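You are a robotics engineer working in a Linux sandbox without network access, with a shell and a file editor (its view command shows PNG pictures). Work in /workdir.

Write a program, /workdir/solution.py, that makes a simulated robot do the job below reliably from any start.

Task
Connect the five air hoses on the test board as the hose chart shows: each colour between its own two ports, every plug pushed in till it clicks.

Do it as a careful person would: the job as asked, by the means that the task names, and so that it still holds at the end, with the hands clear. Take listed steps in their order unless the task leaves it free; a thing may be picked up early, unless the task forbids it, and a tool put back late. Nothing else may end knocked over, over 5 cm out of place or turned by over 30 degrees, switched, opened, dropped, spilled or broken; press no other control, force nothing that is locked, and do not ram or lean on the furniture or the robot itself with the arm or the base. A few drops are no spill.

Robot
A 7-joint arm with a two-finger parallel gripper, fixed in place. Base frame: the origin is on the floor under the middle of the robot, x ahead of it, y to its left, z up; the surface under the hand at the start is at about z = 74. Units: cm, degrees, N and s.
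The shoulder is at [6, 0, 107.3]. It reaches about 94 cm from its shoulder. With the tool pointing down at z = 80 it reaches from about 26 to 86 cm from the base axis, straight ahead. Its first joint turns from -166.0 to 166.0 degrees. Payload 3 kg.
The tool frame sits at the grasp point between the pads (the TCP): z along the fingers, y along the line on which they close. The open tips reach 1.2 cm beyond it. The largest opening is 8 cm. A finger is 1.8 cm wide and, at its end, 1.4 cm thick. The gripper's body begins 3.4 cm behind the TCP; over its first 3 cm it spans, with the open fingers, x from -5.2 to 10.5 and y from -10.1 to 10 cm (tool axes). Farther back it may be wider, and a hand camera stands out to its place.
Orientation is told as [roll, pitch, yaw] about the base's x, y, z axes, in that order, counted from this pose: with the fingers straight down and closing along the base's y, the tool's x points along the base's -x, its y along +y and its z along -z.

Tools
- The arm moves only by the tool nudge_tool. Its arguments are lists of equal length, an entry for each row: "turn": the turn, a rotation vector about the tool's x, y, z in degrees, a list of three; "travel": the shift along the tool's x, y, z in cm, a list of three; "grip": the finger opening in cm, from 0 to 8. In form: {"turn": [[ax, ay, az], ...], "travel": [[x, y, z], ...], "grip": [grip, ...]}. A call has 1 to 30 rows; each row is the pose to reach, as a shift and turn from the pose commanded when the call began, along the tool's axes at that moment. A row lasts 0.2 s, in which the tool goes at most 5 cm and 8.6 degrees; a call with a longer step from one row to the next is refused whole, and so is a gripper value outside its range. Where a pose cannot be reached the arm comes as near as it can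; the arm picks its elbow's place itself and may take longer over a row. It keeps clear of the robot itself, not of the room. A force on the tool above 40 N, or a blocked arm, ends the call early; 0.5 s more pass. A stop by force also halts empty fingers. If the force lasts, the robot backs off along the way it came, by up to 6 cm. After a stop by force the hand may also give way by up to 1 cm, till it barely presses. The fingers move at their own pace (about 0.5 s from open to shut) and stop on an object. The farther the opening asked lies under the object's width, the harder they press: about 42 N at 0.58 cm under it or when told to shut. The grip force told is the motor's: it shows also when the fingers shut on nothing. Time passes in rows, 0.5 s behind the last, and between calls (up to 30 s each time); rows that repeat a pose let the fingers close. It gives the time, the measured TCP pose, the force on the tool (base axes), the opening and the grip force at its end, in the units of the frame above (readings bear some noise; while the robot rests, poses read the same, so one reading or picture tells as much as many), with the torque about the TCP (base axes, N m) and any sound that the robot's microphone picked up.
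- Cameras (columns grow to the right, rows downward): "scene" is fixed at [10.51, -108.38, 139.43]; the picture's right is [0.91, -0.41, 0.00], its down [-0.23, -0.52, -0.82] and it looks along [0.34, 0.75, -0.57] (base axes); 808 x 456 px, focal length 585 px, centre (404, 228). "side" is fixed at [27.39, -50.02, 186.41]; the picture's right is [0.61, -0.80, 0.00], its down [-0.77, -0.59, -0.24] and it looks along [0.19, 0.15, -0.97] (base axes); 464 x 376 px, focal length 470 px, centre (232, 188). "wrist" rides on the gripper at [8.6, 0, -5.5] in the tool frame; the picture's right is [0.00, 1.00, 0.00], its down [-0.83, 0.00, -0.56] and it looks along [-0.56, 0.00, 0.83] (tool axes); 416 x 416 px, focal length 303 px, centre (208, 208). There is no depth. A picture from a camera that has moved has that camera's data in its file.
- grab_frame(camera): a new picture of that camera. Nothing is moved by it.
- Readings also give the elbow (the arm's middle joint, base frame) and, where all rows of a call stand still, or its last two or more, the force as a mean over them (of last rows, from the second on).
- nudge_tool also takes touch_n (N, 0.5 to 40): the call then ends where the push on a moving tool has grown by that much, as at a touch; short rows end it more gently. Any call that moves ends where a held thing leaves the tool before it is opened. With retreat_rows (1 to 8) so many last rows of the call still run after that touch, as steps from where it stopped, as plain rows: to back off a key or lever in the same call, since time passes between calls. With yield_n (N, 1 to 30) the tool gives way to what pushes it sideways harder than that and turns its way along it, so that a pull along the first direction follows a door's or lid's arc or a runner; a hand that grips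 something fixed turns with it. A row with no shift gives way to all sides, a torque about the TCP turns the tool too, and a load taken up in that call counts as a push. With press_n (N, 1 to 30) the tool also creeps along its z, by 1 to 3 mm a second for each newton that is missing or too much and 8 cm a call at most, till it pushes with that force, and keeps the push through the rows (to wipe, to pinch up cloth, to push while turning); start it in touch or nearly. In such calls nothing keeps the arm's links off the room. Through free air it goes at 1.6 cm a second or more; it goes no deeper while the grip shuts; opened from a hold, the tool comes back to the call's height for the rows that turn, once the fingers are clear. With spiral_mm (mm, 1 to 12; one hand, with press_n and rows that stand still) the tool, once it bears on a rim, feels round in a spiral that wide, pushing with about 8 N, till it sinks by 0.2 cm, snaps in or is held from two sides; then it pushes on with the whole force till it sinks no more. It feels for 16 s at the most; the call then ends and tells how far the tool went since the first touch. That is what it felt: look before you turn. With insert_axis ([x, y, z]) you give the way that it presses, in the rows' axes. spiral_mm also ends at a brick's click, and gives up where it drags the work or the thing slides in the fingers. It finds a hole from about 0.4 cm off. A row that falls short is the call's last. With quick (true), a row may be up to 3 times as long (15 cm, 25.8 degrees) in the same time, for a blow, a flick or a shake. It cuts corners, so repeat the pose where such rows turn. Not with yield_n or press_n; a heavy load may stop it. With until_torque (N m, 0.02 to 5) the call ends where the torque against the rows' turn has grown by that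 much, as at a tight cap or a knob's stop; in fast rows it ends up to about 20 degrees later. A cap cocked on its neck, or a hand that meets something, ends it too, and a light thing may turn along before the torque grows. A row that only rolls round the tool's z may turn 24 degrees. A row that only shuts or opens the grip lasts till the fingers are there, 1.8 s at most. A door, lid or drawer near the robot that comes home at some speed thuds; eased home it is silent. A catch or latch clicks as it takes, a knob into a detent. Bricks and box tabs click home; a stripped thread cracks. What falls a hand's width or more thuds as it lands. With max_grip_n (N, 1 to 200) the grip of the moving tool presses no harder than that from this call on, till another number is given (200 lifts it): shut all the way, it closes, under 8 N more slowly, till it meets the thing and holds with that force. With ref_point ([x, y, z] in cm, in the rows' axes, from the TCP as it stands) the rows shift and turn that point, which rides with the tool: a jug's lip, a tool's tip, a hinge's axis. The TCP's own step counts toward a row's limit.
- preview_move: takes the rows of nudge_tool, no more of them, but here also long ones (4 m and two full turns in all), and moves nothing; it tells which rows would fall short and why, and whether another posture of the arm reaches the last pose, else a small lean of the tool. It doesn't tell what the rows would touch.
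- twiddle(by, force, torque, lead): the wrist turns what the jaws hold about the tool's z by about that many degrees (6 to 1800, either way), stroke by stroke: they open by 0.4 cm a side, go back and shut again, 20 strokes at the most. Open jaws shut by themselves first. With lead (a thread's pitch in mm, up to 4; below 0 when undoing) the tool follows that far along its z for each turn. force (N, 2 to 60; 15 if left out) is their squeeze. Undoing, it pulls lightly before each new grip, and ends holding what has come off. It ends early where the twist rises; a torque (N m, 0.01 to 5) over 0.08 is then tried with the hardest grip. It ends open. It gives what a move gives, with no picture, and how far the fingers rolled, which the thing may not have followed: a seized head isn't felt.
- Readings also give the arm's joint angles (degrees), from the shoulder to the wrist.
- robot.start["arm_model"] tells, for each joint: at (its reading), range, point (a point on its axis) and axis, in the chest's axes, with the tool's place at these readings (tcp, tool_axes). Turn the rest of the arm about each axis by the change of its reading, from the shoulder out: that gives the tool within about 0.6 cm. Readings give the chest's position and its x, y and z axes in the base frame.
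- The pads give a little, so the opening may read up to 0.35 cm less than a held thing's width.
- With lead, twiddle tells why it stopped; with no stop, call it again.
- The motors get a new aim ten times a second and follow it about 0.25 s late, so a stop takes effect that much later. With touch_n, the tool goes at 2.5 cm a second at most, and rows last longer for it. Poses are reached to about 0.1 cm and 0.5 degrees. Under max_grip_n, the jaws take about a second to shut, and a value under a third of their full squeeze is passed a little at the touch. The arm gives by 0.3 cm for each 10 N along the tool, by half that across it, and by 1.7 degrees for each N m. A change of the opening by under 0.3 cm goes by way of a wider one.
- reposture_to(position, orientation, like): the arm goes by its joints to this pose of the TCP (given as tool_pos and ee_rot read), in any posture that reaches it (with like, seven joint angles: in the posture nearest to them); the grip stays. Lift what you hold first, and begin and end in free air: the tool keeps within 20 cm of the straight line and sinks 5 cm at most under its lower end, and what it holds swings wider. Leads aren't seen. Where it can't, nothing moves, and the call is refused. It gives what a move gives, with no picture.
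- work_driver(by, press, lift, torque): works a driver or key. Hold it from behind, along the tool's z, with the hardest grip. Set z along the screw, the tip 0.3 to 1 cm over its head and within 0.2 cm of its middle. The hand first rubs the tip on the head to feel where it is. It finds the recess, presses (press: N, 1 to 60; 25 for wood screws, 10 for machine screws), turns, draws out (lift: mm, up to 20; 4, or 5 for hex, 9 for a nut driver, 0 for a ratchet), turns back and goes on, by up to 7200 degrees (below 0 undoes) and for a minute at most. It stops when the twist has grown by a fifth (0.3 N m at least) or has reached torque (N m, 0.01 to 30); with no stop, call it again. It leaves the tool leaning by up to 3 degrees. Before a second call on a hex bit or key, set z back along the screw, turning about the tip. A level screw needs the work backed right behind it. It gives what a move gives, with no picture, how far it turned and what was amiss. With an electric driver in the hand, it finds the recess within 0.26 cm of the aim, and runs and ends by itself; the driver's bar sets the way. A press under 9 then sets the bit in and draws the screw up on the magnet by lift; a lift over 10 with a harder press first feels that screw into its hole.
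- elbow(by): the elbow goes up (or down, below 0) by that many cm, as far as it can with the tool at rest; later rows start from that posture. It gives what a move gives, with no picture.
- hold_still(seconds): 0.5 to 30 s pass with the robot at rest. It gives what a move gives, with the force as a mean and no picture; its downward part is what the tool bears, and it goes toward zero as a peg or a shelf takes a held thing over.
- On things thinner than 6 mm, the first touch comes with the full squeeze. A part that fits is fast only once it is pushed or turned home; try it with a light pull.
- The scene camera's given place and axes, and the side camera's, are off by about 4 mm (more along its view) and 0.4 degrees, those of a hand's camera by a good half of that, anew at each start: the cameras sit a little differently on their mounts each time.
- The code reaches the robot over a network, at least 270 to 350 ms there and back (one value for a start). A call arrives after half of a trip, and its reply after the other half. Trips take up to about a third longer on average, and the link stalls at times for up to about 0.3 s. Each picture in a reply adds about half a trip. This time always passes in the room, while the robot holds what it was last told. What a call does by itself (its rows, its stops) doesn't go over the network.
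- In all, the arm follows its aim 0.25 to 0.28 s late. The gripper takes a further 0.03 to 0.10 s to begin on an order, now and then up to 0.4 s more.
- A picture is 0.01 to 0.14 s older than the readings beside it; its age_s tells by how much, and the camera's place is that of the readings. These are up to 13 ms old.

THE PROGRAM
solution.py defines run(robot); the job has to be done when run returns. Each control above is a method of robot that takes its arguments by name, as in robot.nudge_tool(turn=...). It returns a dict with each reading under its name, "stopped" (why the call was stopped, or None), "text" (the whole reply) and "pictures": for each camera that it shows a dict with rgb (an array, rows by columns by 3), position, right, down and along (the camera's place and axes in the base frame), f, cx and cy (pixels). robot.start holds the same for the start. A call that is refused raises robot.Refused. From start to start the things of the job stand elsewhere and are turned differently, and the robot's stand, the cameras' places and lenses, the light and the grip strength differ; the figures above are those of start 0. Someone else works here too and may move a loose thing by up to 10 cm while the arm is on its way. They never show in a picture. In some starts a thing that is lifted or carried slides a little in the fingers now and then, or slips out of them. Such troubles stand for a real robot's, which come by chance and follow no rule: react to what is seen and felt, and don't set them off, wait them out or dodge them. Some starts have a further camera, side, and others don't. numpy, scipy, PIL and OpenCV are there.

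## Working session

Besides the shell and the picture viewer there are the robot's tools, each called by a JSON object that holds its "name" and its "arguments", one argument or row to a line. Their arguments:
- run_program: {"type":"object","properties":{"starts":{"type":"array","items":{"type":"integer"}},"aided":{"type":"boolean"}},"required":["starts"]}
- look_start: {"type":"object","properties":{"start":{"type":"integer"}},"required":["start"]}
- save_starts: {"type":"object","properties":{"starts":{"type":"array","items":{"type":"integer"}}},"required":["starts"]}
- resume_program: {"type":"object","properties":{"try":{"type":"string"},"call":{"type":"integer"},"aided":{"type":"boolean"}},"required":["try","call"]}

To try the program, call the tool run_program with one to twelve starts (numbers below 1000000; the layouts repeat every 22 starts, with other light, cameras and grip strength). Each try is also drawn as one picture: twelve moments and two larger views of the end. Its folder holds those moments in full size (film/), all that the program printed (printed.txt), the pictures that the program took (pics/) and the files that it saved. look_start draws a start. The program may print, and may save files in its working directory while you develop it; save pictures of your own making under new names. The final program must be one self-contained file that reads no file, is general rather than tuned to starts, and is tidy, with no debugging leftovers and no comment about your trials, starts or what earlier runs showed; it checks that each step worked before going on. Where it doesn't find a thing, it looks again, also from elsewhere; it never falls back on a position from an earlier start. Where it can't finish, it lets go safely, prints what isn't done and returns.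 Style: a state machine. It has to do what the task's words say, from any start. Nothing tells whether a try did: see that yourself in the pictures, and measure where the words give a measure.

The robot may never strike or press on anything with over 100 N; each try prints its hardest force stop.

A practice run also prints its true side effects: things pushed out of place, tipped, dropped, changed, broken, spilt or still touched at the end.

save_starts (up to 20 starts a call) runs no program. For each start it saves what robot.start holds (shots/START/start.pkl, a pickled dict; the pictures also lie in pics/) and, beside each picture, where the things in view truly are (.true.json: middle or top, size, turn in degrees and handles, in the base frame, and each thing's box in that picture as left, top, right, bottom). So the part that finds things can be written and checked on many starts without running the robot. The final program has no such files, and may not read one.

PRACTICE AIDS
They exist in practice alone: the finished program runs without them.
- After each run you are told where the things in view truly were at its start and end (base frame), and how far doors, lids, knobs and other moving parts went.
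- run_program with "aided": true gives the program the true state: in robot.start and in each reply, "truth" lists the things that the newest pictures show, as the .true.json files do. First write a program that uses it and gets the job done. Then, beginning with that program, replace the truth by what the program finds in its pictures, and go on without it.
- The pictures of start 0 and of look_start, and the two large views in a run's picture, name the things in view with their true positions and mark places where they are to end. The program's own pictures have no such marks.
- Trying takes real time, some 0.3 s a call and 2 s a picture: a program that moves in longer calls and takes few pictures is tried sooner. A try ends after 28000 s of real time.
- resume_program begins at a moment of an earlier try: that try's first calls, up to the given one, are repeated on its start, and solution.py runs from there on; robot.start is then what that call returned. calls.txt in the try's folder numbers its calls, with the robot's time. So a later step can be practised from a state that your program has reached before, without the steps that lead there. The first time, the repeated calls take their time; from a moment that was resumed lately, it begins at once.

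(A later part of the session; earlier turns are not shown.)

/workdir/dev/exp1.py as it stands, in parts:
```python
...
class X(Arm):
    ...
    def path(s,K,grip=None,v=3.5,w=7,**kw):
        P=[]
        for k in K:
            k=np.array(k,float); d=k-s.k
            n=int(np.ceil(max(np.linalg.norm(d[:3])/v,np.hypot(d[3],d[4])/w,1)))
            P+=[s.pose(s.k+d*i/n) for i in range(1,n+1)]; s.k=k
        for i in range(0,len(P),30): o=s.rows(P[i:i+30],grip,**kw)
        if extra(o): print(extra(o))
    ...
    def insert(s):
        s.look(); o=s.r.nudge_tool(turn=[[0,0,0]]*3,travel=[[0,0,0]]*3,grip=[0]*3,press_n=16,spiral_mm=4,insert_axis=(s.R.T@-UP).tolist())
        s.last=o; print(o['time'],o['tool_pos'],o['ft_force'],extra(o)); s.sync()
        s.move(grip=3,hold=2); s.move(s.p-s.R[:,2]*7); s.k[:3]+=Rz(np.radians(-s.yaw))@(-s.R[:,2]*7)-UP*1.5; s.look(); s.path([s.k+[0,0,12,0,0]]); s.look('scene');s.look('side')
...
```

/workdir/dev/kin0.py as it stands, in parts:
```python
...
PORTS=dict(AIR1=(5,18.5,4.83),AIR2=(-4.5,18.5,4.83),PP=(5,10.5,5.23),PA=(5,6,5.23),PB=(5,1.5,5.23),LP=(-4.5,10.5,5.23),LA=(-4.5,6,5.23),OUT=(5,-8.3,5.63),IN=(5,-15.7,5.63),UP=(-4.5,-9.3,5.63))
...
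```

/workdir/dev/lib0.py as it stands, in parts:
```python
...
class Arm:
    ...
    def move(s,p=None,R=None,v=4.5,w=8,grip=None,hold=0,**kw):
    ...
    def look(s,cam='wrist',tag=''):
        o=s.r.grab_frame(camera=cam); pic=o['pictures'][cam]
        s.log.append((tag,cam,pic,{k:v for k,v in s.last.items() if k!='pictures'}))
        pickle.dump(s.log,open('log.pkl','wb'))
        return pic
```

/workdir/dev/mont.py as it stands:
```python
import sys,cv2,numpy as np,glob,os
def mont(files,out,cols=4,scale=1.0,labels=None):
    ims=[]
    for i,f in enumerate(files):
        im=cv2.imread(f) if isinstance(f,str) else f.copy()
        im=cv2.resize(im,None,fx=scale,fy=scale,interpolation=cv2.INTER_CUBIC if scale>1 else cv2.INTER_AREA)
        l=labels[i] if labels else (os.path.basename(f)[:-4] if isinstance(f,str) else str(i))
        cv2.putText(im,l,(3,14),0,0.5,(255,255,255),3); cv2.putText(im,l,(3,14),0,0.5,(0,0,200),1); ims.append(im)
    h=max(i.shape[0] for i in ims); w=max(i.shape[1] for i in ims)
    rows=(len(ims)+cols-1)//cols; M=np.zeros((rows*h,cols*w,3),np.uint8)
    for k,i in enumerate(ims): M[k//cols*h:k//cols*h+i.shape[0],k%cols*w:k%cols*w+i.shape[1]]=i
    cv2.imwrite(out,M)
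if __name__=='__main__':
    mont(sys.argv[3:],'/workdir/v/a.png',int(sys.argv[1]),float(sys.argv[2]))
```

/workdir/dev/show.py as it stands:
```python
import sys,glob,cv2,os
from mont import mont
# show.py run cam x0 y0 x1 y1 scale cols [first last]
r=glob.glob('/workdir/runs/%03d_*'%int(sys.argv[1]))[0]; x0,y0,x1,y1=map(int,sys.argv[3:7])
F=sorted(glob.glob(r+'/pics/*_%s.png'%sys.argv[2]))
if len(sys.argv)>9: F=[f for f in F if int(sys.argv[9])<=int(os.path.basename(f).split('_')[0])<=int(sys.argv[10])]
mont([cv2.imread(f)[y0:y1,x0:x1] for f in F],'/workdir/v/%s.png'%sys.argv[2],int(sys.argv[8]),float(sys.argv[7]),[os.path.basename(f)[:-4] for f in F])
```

View /workdir/v/a.png

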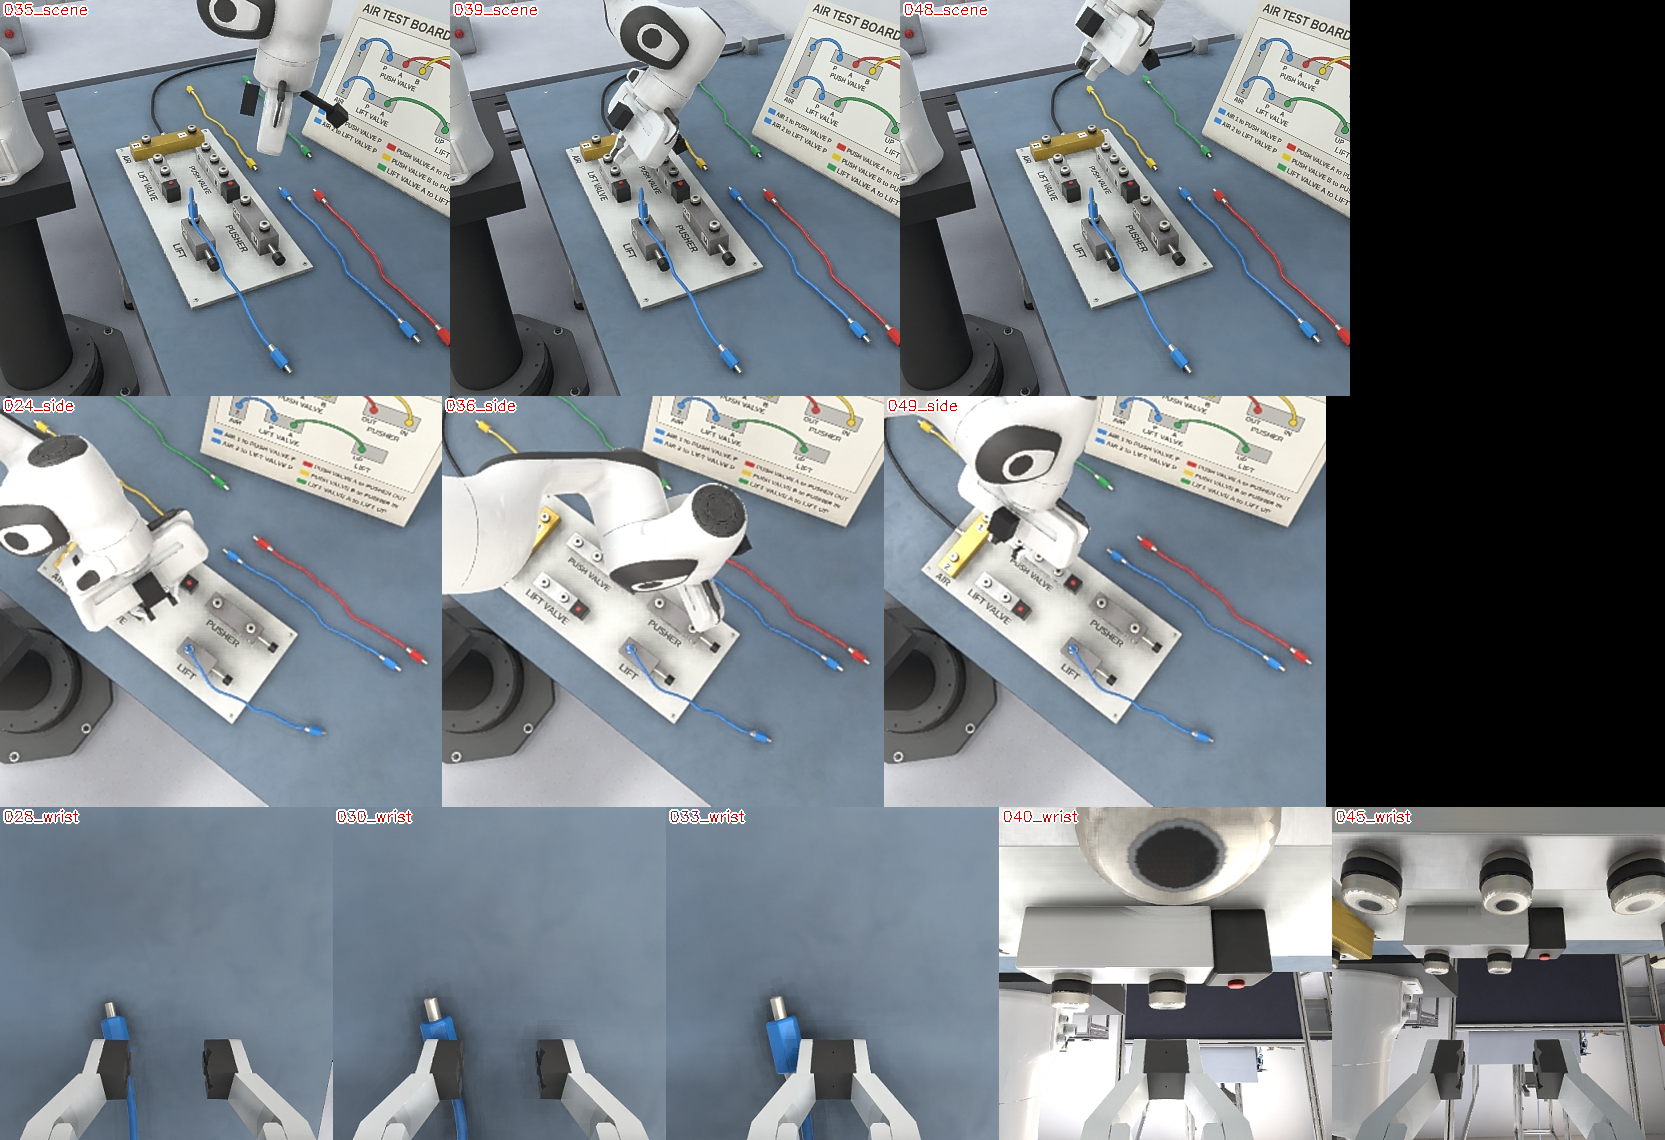

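```bash
cd /workdir; sed -n 19,22p runs/011_start0/calls.txt
cat > solution.py <<'E'
import sys; sys.path.insert(0,'/workdir/dev')
from exp1 import *
def run(robot):
    A=X(robot); A.grip=4
    A.k=np.array([31.3-36.57,-65.6+29.49,6,-83,21])
    c=np.array([33.95,-65.7,75.05])-A.O; w=-77
    A.path([[c[0],c[1],6,w,21]]); A.look()
    A.path([[*c,w,21]],v=2); A.look(); A.move(grip=0,hold=3); A.look()
    P2=np.array(PORTS['LA'])
    A.path([[c[0],c[1]+3,7,w,25],[2,-22,14,-70,50],[8,-9,16,-30,60]]); A.look('scene');A.look('side')
    A.path([[2,3,15,0,80],[P2[0],P2[1],P2[2]+6,0,90],[P2[0],P2[1],P2[2]+2.7,0,90]]);A.look('scene')
    A.insert()
E
cat > dev/show3.sh <<'E'
cd /workdir/dev; python3 show.py $1 scene 150 60 600 456 0.9 4 $2 9999;  python3 show.py $1 side 60 60 400 376 1.15 4 $2 9999; python3 show.py $1 wrist 0 0 416 416 0.75 5 $2 9999; python3 -c "
import cv2,numpy as np
I=[cv2.imread('/workdir/v/%s.png'%c) for c in ('scene','side','wrist')]; w=max(i.shape[1] for i in I)
cv2.imwrite('/workdir/v/a.png',np.vstack([np.pad(i,((0,0),(0,w-i.shape[1]),(0,0))) for i in I]))"
E
```

```text
19 40.4 s reposture_to
20 42.4 s nudge_tool
21 42.8 s grab_frame
22 44.5 s nudge_tool
```

{"name": "resume_program", "arguments": {
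  "try": "011_start0",
  "call": 21
}}

```text
start 0: the program ran to its end; ended at 77 s after 19 calls; force stops 0; side effects: none; picture: runs/012_start0/film.png
truly, at the start (base frame, cm): blue air hose middle [51.7, -51.4, 74.4]; blue hose plug middle [51.0, -34.0, 74.6], turned 2.0 degrees; blue hose plug middle [52.4, -68.8, 74.6], turned 2.0 degrees; blue air hose middle [55.5, -7.2, 74.4]; blue hose plug middle [55.5, 10.2, 74.6], turned 0.0 degrees; blue hose plug middle [55.5, -24.6, 74.6], turned 0.0 degrees; red air hose middle [56.4, -54.5, 74.4]; red hose plug middle [56.4, -37.1, 74.6], turned 0.0 degrees; red hose plug middle [56.4, -71.9, 74.6], turned 0.0 degrees; yellow air hose middle [49.3, -5.3, 74.4]; yellow hose plug middle [49.1, 12.1, 74.6], turned 1.0 degrees; yellow hose plug middle [49.5, -22.7, 74.6], turned 1.0 degrees; green air hose middle [62.4, -5.8, 74.4]; green hose plug middle [63.6, 11.5, 74.6], turned -4.0 degrees; green hose plug middle [61.3, -23.2, 74.6], turned -4.0 degrees
truly, at the end (base frame, cm): blue air hose middle [51.7, -51.4, 74.4]; blue hose plug middle [51.0, -34.0, 74.6], turned 2.0 degrees; blue hose plug middle [52.4, -68.8, 74.6], turned 2.0 degrees; blue air hose middle [33.3, -33.5, 88.2]; blue hose plug middle [32.0, -38.8, 80.8], turned -78.0 degrees; blue hose plug middle [32.0, -23.6, 80.9], turned 1.0 degrees; red air hose middle [56.4, -54.5, 74.4]; red hose plug middle [56.4, -37.1, 74.6], turned 0.0 degrees; red hose plug middle [56.4, -71.9, 74.6], turned 0.0 degrees; yellow air hose middle [49.3, -5.3, 74.4]; yellow hose plug middle [49.1, 12.1, 74.6], turned 1.0 degrees; yellow hose plug middle [49.5, -22.7, 74.6], turned 1.0 degrees; green air hose middle [62.4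, -5.8, 74.4]; green hose plug middle [63.6, 11.5, 74.6], turned -4.0 degrees; green hose plug middle [61.3, -23.2, 74.6], turned -4.0 degrees; hose chart middle [78.9, -33.7, 87.3], turned -74.0 degrees
t 44.5 err [ 0.01 -0.03  0.04] [ 0.12 -0.06  0.05] F [-0.1, -0.7, 0.1] w 3.97 stop None q [-60.4, 44.2, -8.0, 106.3, -10.2, 1.4, -157.6] []
t 46.3 err [ 0.03 -0.07  0.08] [ 0.02 -0.09  0.05] F [0.1, 0.9, -0.2] w 3.97 stop None q [-60.2, 51.1, -8.5, 102.8, -10.8, -1.9, -156.1] []
t 48.8 err [ 0.01 -0.04  0.05] [ 0.12 -0.06  0.15] F [-0.2, 0.6, -0.3] w 1.21 stop None q [-60.2, 51.1, -8.5, 102.8, -10.7, -1.9, -156.1] []
t 52.7 err [-0.11  0.01  0.1 ] [ 0.09 -0.05  0.08] F [0.1, -0.4, 0.7] w 1.21 stop None q [-58.6, 18.5, 14.9, 118.6, -8.7, 53.7, -188.3] []
t 56.6 err [-0.18 -0.12  0.17] [0.15 0.1  0.17] F [0.6, -0.5, 0.0] w 1.21 stop None q [-50.1, 17.0, 17.0, 139.5, -28.1, 63.4, -190.7] []
70.5 [32.86, -23.45, 80.84] [0.7, -1.0, -0.8] ['the tool went since the first touch: [0.09, 0.1, -0.33]', 'stopped in row 3: it sank and bears again, or is held from two sides; the commanded pose is now the measured one']
t 72.1 err [0.   0.01 0.  ] [0. 0. 0.] F [0.2, 0.8, -0.6] w 3.01 stop None q [-48.2, 20.2, 15.9, 138.1, -30.1, 63.9, -186.7] []
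t 73.4 err [-0.01  0.01  0.11] [-0.  -0.1  0. ] F [0.3, 0.1, -0.3] w 3.01 stop None q [-46.3, 17.2, 18.4, 131.2, -25.0, 73.2, -189.5] []
t 75.5 err [ 0.   -0.02  0.06] [ 0.23 -0.3   0.11] F [-0.6, -0.2, -0.1] w 3.01 stop None q [-47.0, 2.4, 19.3, 129.6, -17.9, 85.0, -200.1] []
```

```bash
cd /workdir; bash dev/show3.sh 12 29
```

```text
(no output)
```

View /workdir/v/a.png

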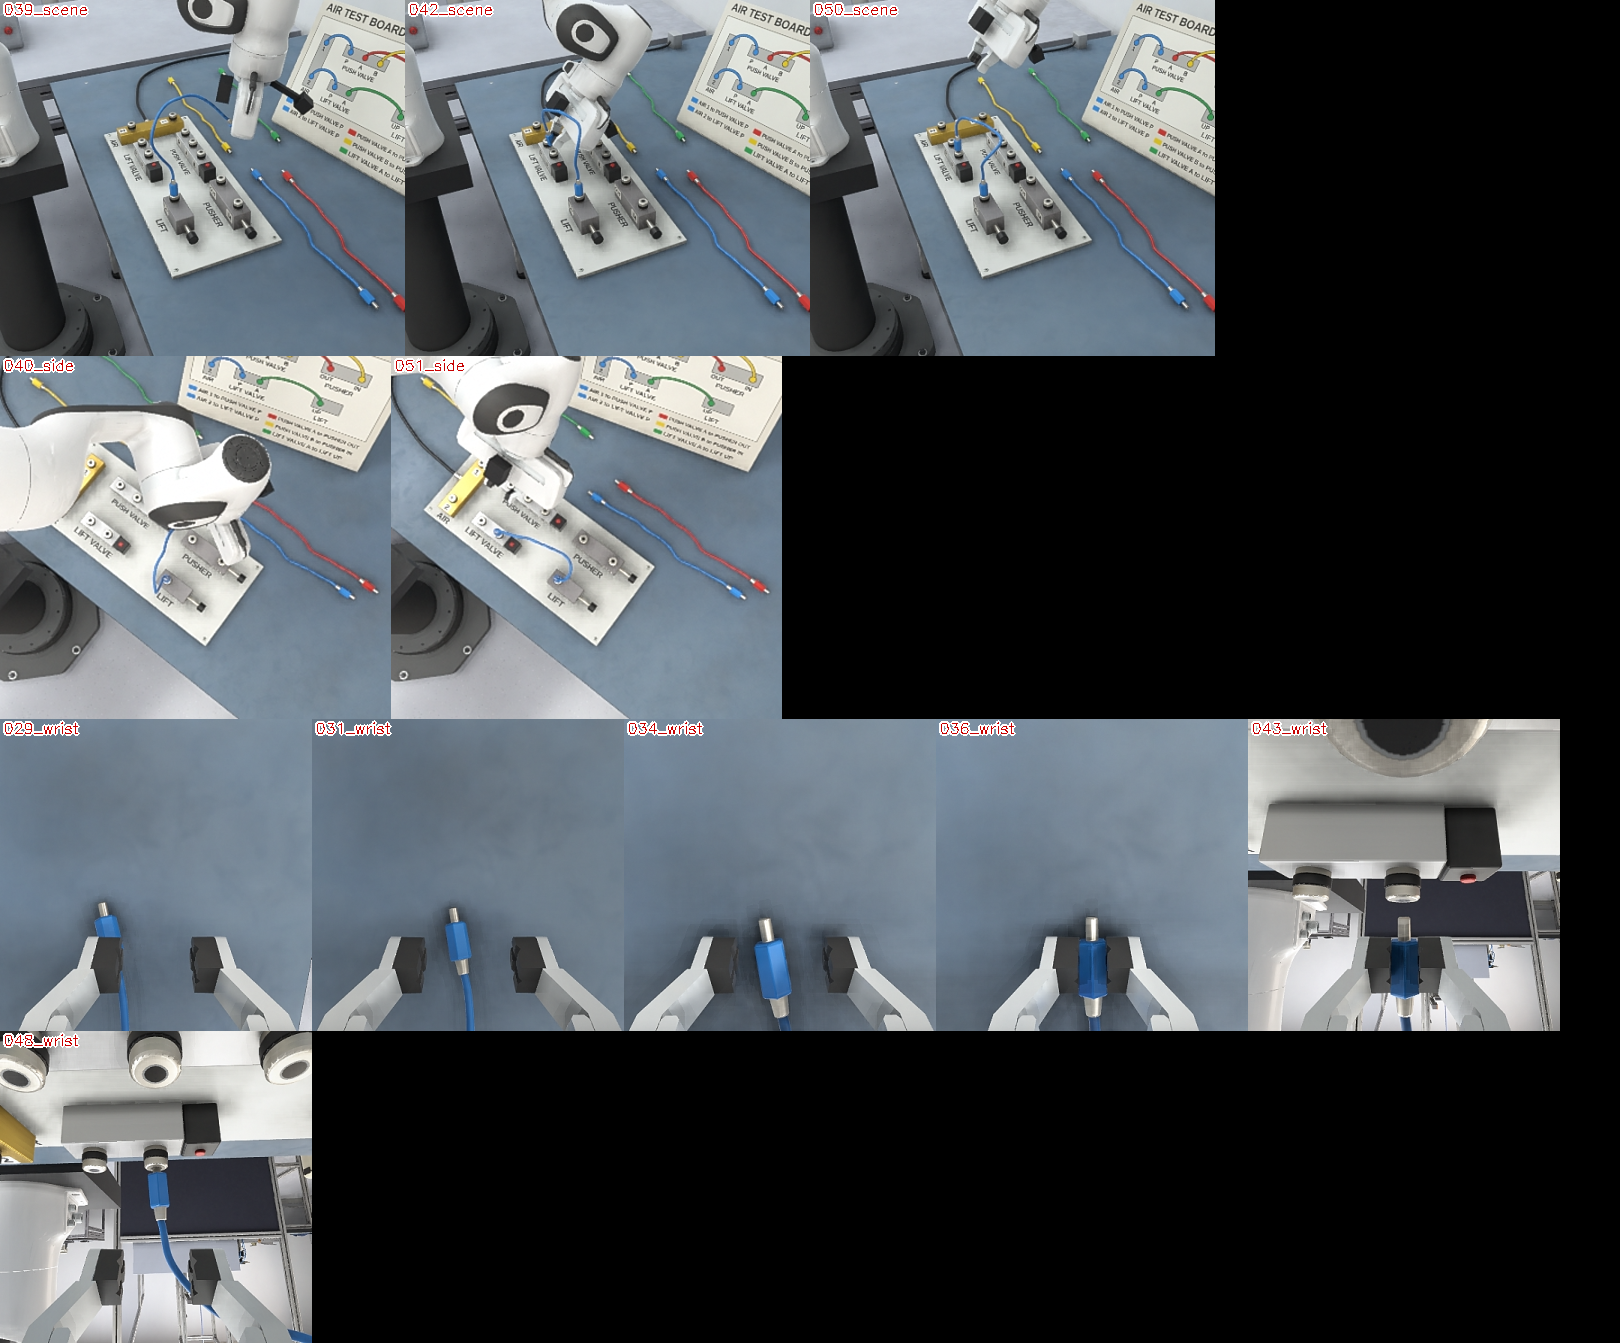

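```bash
cd /workdir && ls -la . dev runs && cat dev/kin0.py dev/lib0.py
```

```text
.:
total 40
drwxr-xr-x  8 agent agent 4096 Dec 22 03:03 .
drwxr-xr-x 22 root  root  4096 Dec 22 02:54 ..
drwxr-xr-x  3 agent agent 4096 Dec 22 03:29 dev
drwxr-xr-x  2 agent agent 4096 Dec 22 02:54 pics
drwxr-xr-x 12 agent agent 4096 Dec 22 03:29 runs
drwxr-xr-x 42 agent agent 4096 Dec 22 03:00 shots
-rw-r--r--  1 agent agent  565 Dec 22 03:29 solution.py
drwxr-xr-x  3 agent agent 4096 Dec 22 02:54 start0
drwxr-xr-x  2 agent agent 4096 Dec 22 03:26 v

dev:
total 68
drwxr-xr-x 3 agent agent 4096 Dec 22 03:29 .
drwxr-xr-x 8 agent agent 4096 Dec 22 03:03 ..
drwxr-xr-x 2 agent agent 4096 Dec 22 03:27 __pycache__
-rw-r--r-- 1 agent agent 3281 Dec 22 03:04 ba0.py
-rw-r--r-- 1 agent agent 1738 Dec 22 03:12 board0.py
-rw-r--r-- 1 agent agent 2536 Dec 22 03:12 boards.pkl
-rw-r--r-- 1 agent agent 2151 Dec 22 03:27 exp1.py
-rw-r--r-- 1 agent agent  692 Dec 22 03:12 k1.py
-rw-r--r-- 1 agent agent  697 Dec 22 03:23 k2.py
-rw-r--r-- 1 agent agent 2566 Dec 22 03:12 kin0.py
-rw-r--r-- 1 agent agent 2124 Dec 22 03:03 lib0.py
-rw-r--r-- 1 agent agent  871 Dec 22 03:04 mont.py
-rw-r--r-- 1 agent agent  720 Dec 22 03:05 ortho.py
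-rw-r--r-- 1 agent agent  685 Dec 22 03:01 sheet.py
-rw-r--r-- 1 agent agent  511 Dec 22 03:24 show.py
-rw-r--r-- 1 agent agent  416 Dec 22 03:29 show3.sh
-rw-r--r-- 1 agent agent  453 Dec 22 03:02 t1.py

runs:
total 48
drwxr-xr-x 12 agent agent 4096 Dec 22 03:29 .
drwxr-xr-x  8 agent agent 4096 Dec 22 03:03 ..
drwxr-xr-x  4 agent agent 4096 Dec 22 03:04 003_start0
drwxr-xr-x  4 agent agent 4096 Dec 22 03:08 004_start0
drwxr-xr-x  4 agent agent 4096 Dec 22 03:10 005_start0
drwxr-xr-x  4 agent agent 4096 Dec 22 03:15 006_start0
drwxr-xr-x  4 agent agent 4096 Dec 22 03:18 007_start0
drwxr-xr-x  4 agent agent 4096 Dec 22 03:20 008_start0
drwxr-xr-x  4 agent agent 4096 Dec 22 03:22 009_start0
drwxr-xr-x  4 agent agent 4096 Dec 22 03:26 010_start0
drwxr-xr-x  4 agent agent 4096 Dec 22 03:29 011_start0
drwxr-xr-x  4 agent agent 4096 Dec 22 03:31 012_start0
import numpy as np
from scipy.spatial.transform import Rotation as Rot
from lib0 import *
SH=np.array([6,0,107.3])
LIM=np.array([[-164.0, 164.0], [-99.0, 99.0], [-164.0, 164.0], [6.0, 174.0], [-164.0, 164.0], [-33.0, 179.0], [-209.0, 119.0]])
# zero posture (arm straight up), axes and points relative to the shoulder
AX=np.array([[0,0,1],[0,1,0],[0,0,1],[0,1,0],[0,0,1],[0,1,0],[0,0,1.]])
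PT=np.array([[0,0,0],[0,0,0],[0,0,31.6],[8.25,0,31.6],[0,0,70],[0,0,70],[-8.8,0,70.]])
def rotm(ax,a):
    return Rot.from_rotvec(np.asarray(a)[...,None]*ax).as_matrix()
def fk(q):
    q=np.radians(q); R=np.eye(3); p=SH.copy(); prev=np.zeros(3); P=[];A=[]
    for i in range(7):
        p=p+R@(PT[i]-prev); prev=PT[i]; P.append(p); A.append(R@AX[i]); R=R@rotm(AX[i],q[i])
    return p+R@[0,0,20.7],R,np.array(P),np.array(A)
def Ry(a): return rotm(np.array([0,1.,0]),a)
def Rz(a): return rotm(np.array([0,0,1.]),a)
def ik(p,R,step=6):
    q7=np.radians(np.arange(-207,119,step,dtype=float)); R6=R@Rz(-q7)
    v=p-R6@np.array([-8.8,0,20.7])-SH; D=np.linalg.norm(v,axis=1)
    l1,l2=np.hypot(8.25,31.6),np.hypot(8.25,38.4); c=(D**2-l1**2-l2**2)/(2*l1*l2); ok=abs(c)<1
    q7,R6,v,c=q7[ok],R6[ok],v[ok],c[ok]
    if not len(c): return np.zeros((0,7))
    q4=np.arccos(c)+np.arctan2(8.25,31.6)+np.arctan2(8.25,38.4)
    v4=Ry(-q4)@np.array([8.25,0,31.6])+[-8.25,0,38.4]; v6=np.einsum('nij,ni->nj',R6,v)
    s=-v6[:,1]/v4[:,0]; ok=abs(s)<1; q7,R6,q4,v4,v6,s=[x[ok] for x in (q7,R6,q4,v4,v6,s)]
    if not len(s): return np.zeros((0,7))
    out=[]
    for q5 in (np.arcsin(s),np.pi-np.arcsin(s)):
        q6=np.arctan2(v4[:,0]*np.cos(q5),v4[:,2])-np.arctan2(v6[:,0],v6[:,2])
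        R3=R6@Ry(-q6)@Rz(-q5)@Ry(-q4)
        for sg in (1,-1):
            q2=sg*np.arccos(np.clip(R3[:,2,2],-1,1)); q1=np.arctan2(sg*R3[:,1,2],sg*R3[:,0,2]); q3=np.arctan2(sg*R3[:,2,1],-sg*R3[:,2,0])
            Q=np.degrees(np.column_stack([q1,q2,q3,q4,q5,q6,q7])); Q[:,[0,2,4,5]]=(Q[:,[0,2,4,5]]+180)%360-180; out.append(Q)
    Q=np.vstack(out); return Q[margin(Q)>0]
def margin(Q): return np.minimum(Q-LIM[:,0],LIM[:,1]-Q).min(-1)
UP=np.array([0,0,1.])
def tool(a,n,th=40):
    th=np.radians(th); a=unit(a); n=unit(n-a*(a@n)); z=a*np.cos(th)-n*np.sin(th); x=a*np.sin(th)+n*np.cos(th)
    return np.column_stack([x,np.cross(z,x),z])
PORTS=dict(AIR1=(5,18.5,4.83),AIR2=(-4.5,18.5,4.83),PP=(5,10.5,5.23),PA=(5,6,5.23),PB=(5,1.5,5.23),LP=(-4.5,10.5,5.23),LA=(-4.5,6,5.23),OUT=(5,-8.3,5.63),IN=(5,-15.7,5.63),UP=(-4.5,-9.3,5.63))
def hdir(d): return np.array([np.cos(np.radians(d)),np.sin(np.radians(d)),0])
import numpy as np, pickle, os, time
from scipy.spatial.transform import Rotation as Rot
R0=np.diag([-1.,1.,-1.])
def unit(v): v=np.asarray(v,float); return v/np.linalg.norm(v)
def rot_of(e): return Rot.from_euler('xyz',e,degrees=True).as_matrix()@R0
def frame(z,y):
    z=unit(z); y=np.asarray(y,float); y=unit(y-z*(y@z)); return np.column_stack([np.cross(y,z),y,z])
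class Arm:
    def __init__(s,robot):
        s.r=robot; s.last=robot.start; s.grip=8.0; s.sync(); s.n=0; s.log=[]
    def sync(s):
        s.p=np.array(s.last['tool_pos'],float); s.R=rot_of(s.last['ee_rot'])
    def meas(s): return np.array(s.last['tool_pos'],float), rot_of(s.last['ee_rot'])
    def rows(s,poses,grip=None,verbose=True,**kw):
        if grip is not None: s.grip=grip
        turn=[Rot.from_matrix(s.R.T@R).as_rotvec(degrees=True).tolist() for p,R in poses]
        trav=[(s.R.T@(p-s.p)).tolist() for p,R in poses]
        s.last=s.r.nudge_tool(turn=turn,travel=trav,grip=[s.grip]*len(poses),**kw)
        s.p,s.R=poses[-1]
        p,R=s.meas()
        if verbose: print('t',s.last['time'],'err',np.round(p-s.p,2),np.round(Rot.from_matrix(R@s.R.T).as_rotvec(degrees=True),2),'F',s.last['ft_force'],'w',s.last['gripper_width'],'stop',s.last['stopped'],'q',s.last['joint angles'],list(s.last.get('pictures',{})))
        if s.last['stopped']: s.sync()
        return s.last
    def move(s,p=None,R=None,v=4.5,w=8,grip=None,hold=0,**kw):
        p=s.p if p is None else np.array(p,float); R=s.R if R is None else R
        rv=Rot.from_matrix(s.R.T@R).as_rotvec()
        n=max(1,int(np.ceil(max(np.linalg.norm(p-s.p)/v,np.degrees(np.linalg.norm(rv))/w))))
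        P=[(s.p+(p-s.p)*k/n,s.R@Rot.from_rotvec(rv*k/n).as_matrix()) for k in range(1,n+1)]+[(p,R)]*hold
        for i in range(0,len(P),30):
            o=s.rows(P[i:i+30],grip,**kw)
            if o['stopped']: break
        return o
    def look(s,cam='wrist',tag=''):
        o=s.r.grab_frame(camera=cam); pic=o['pictures'][cam]
        s.log.append((tag,cam,pic,{k:v for k,v in s.last.items() if k!='pictures'}))
        pickle.dump(s.log,open('log.pkl','wb'))
        return pic
```

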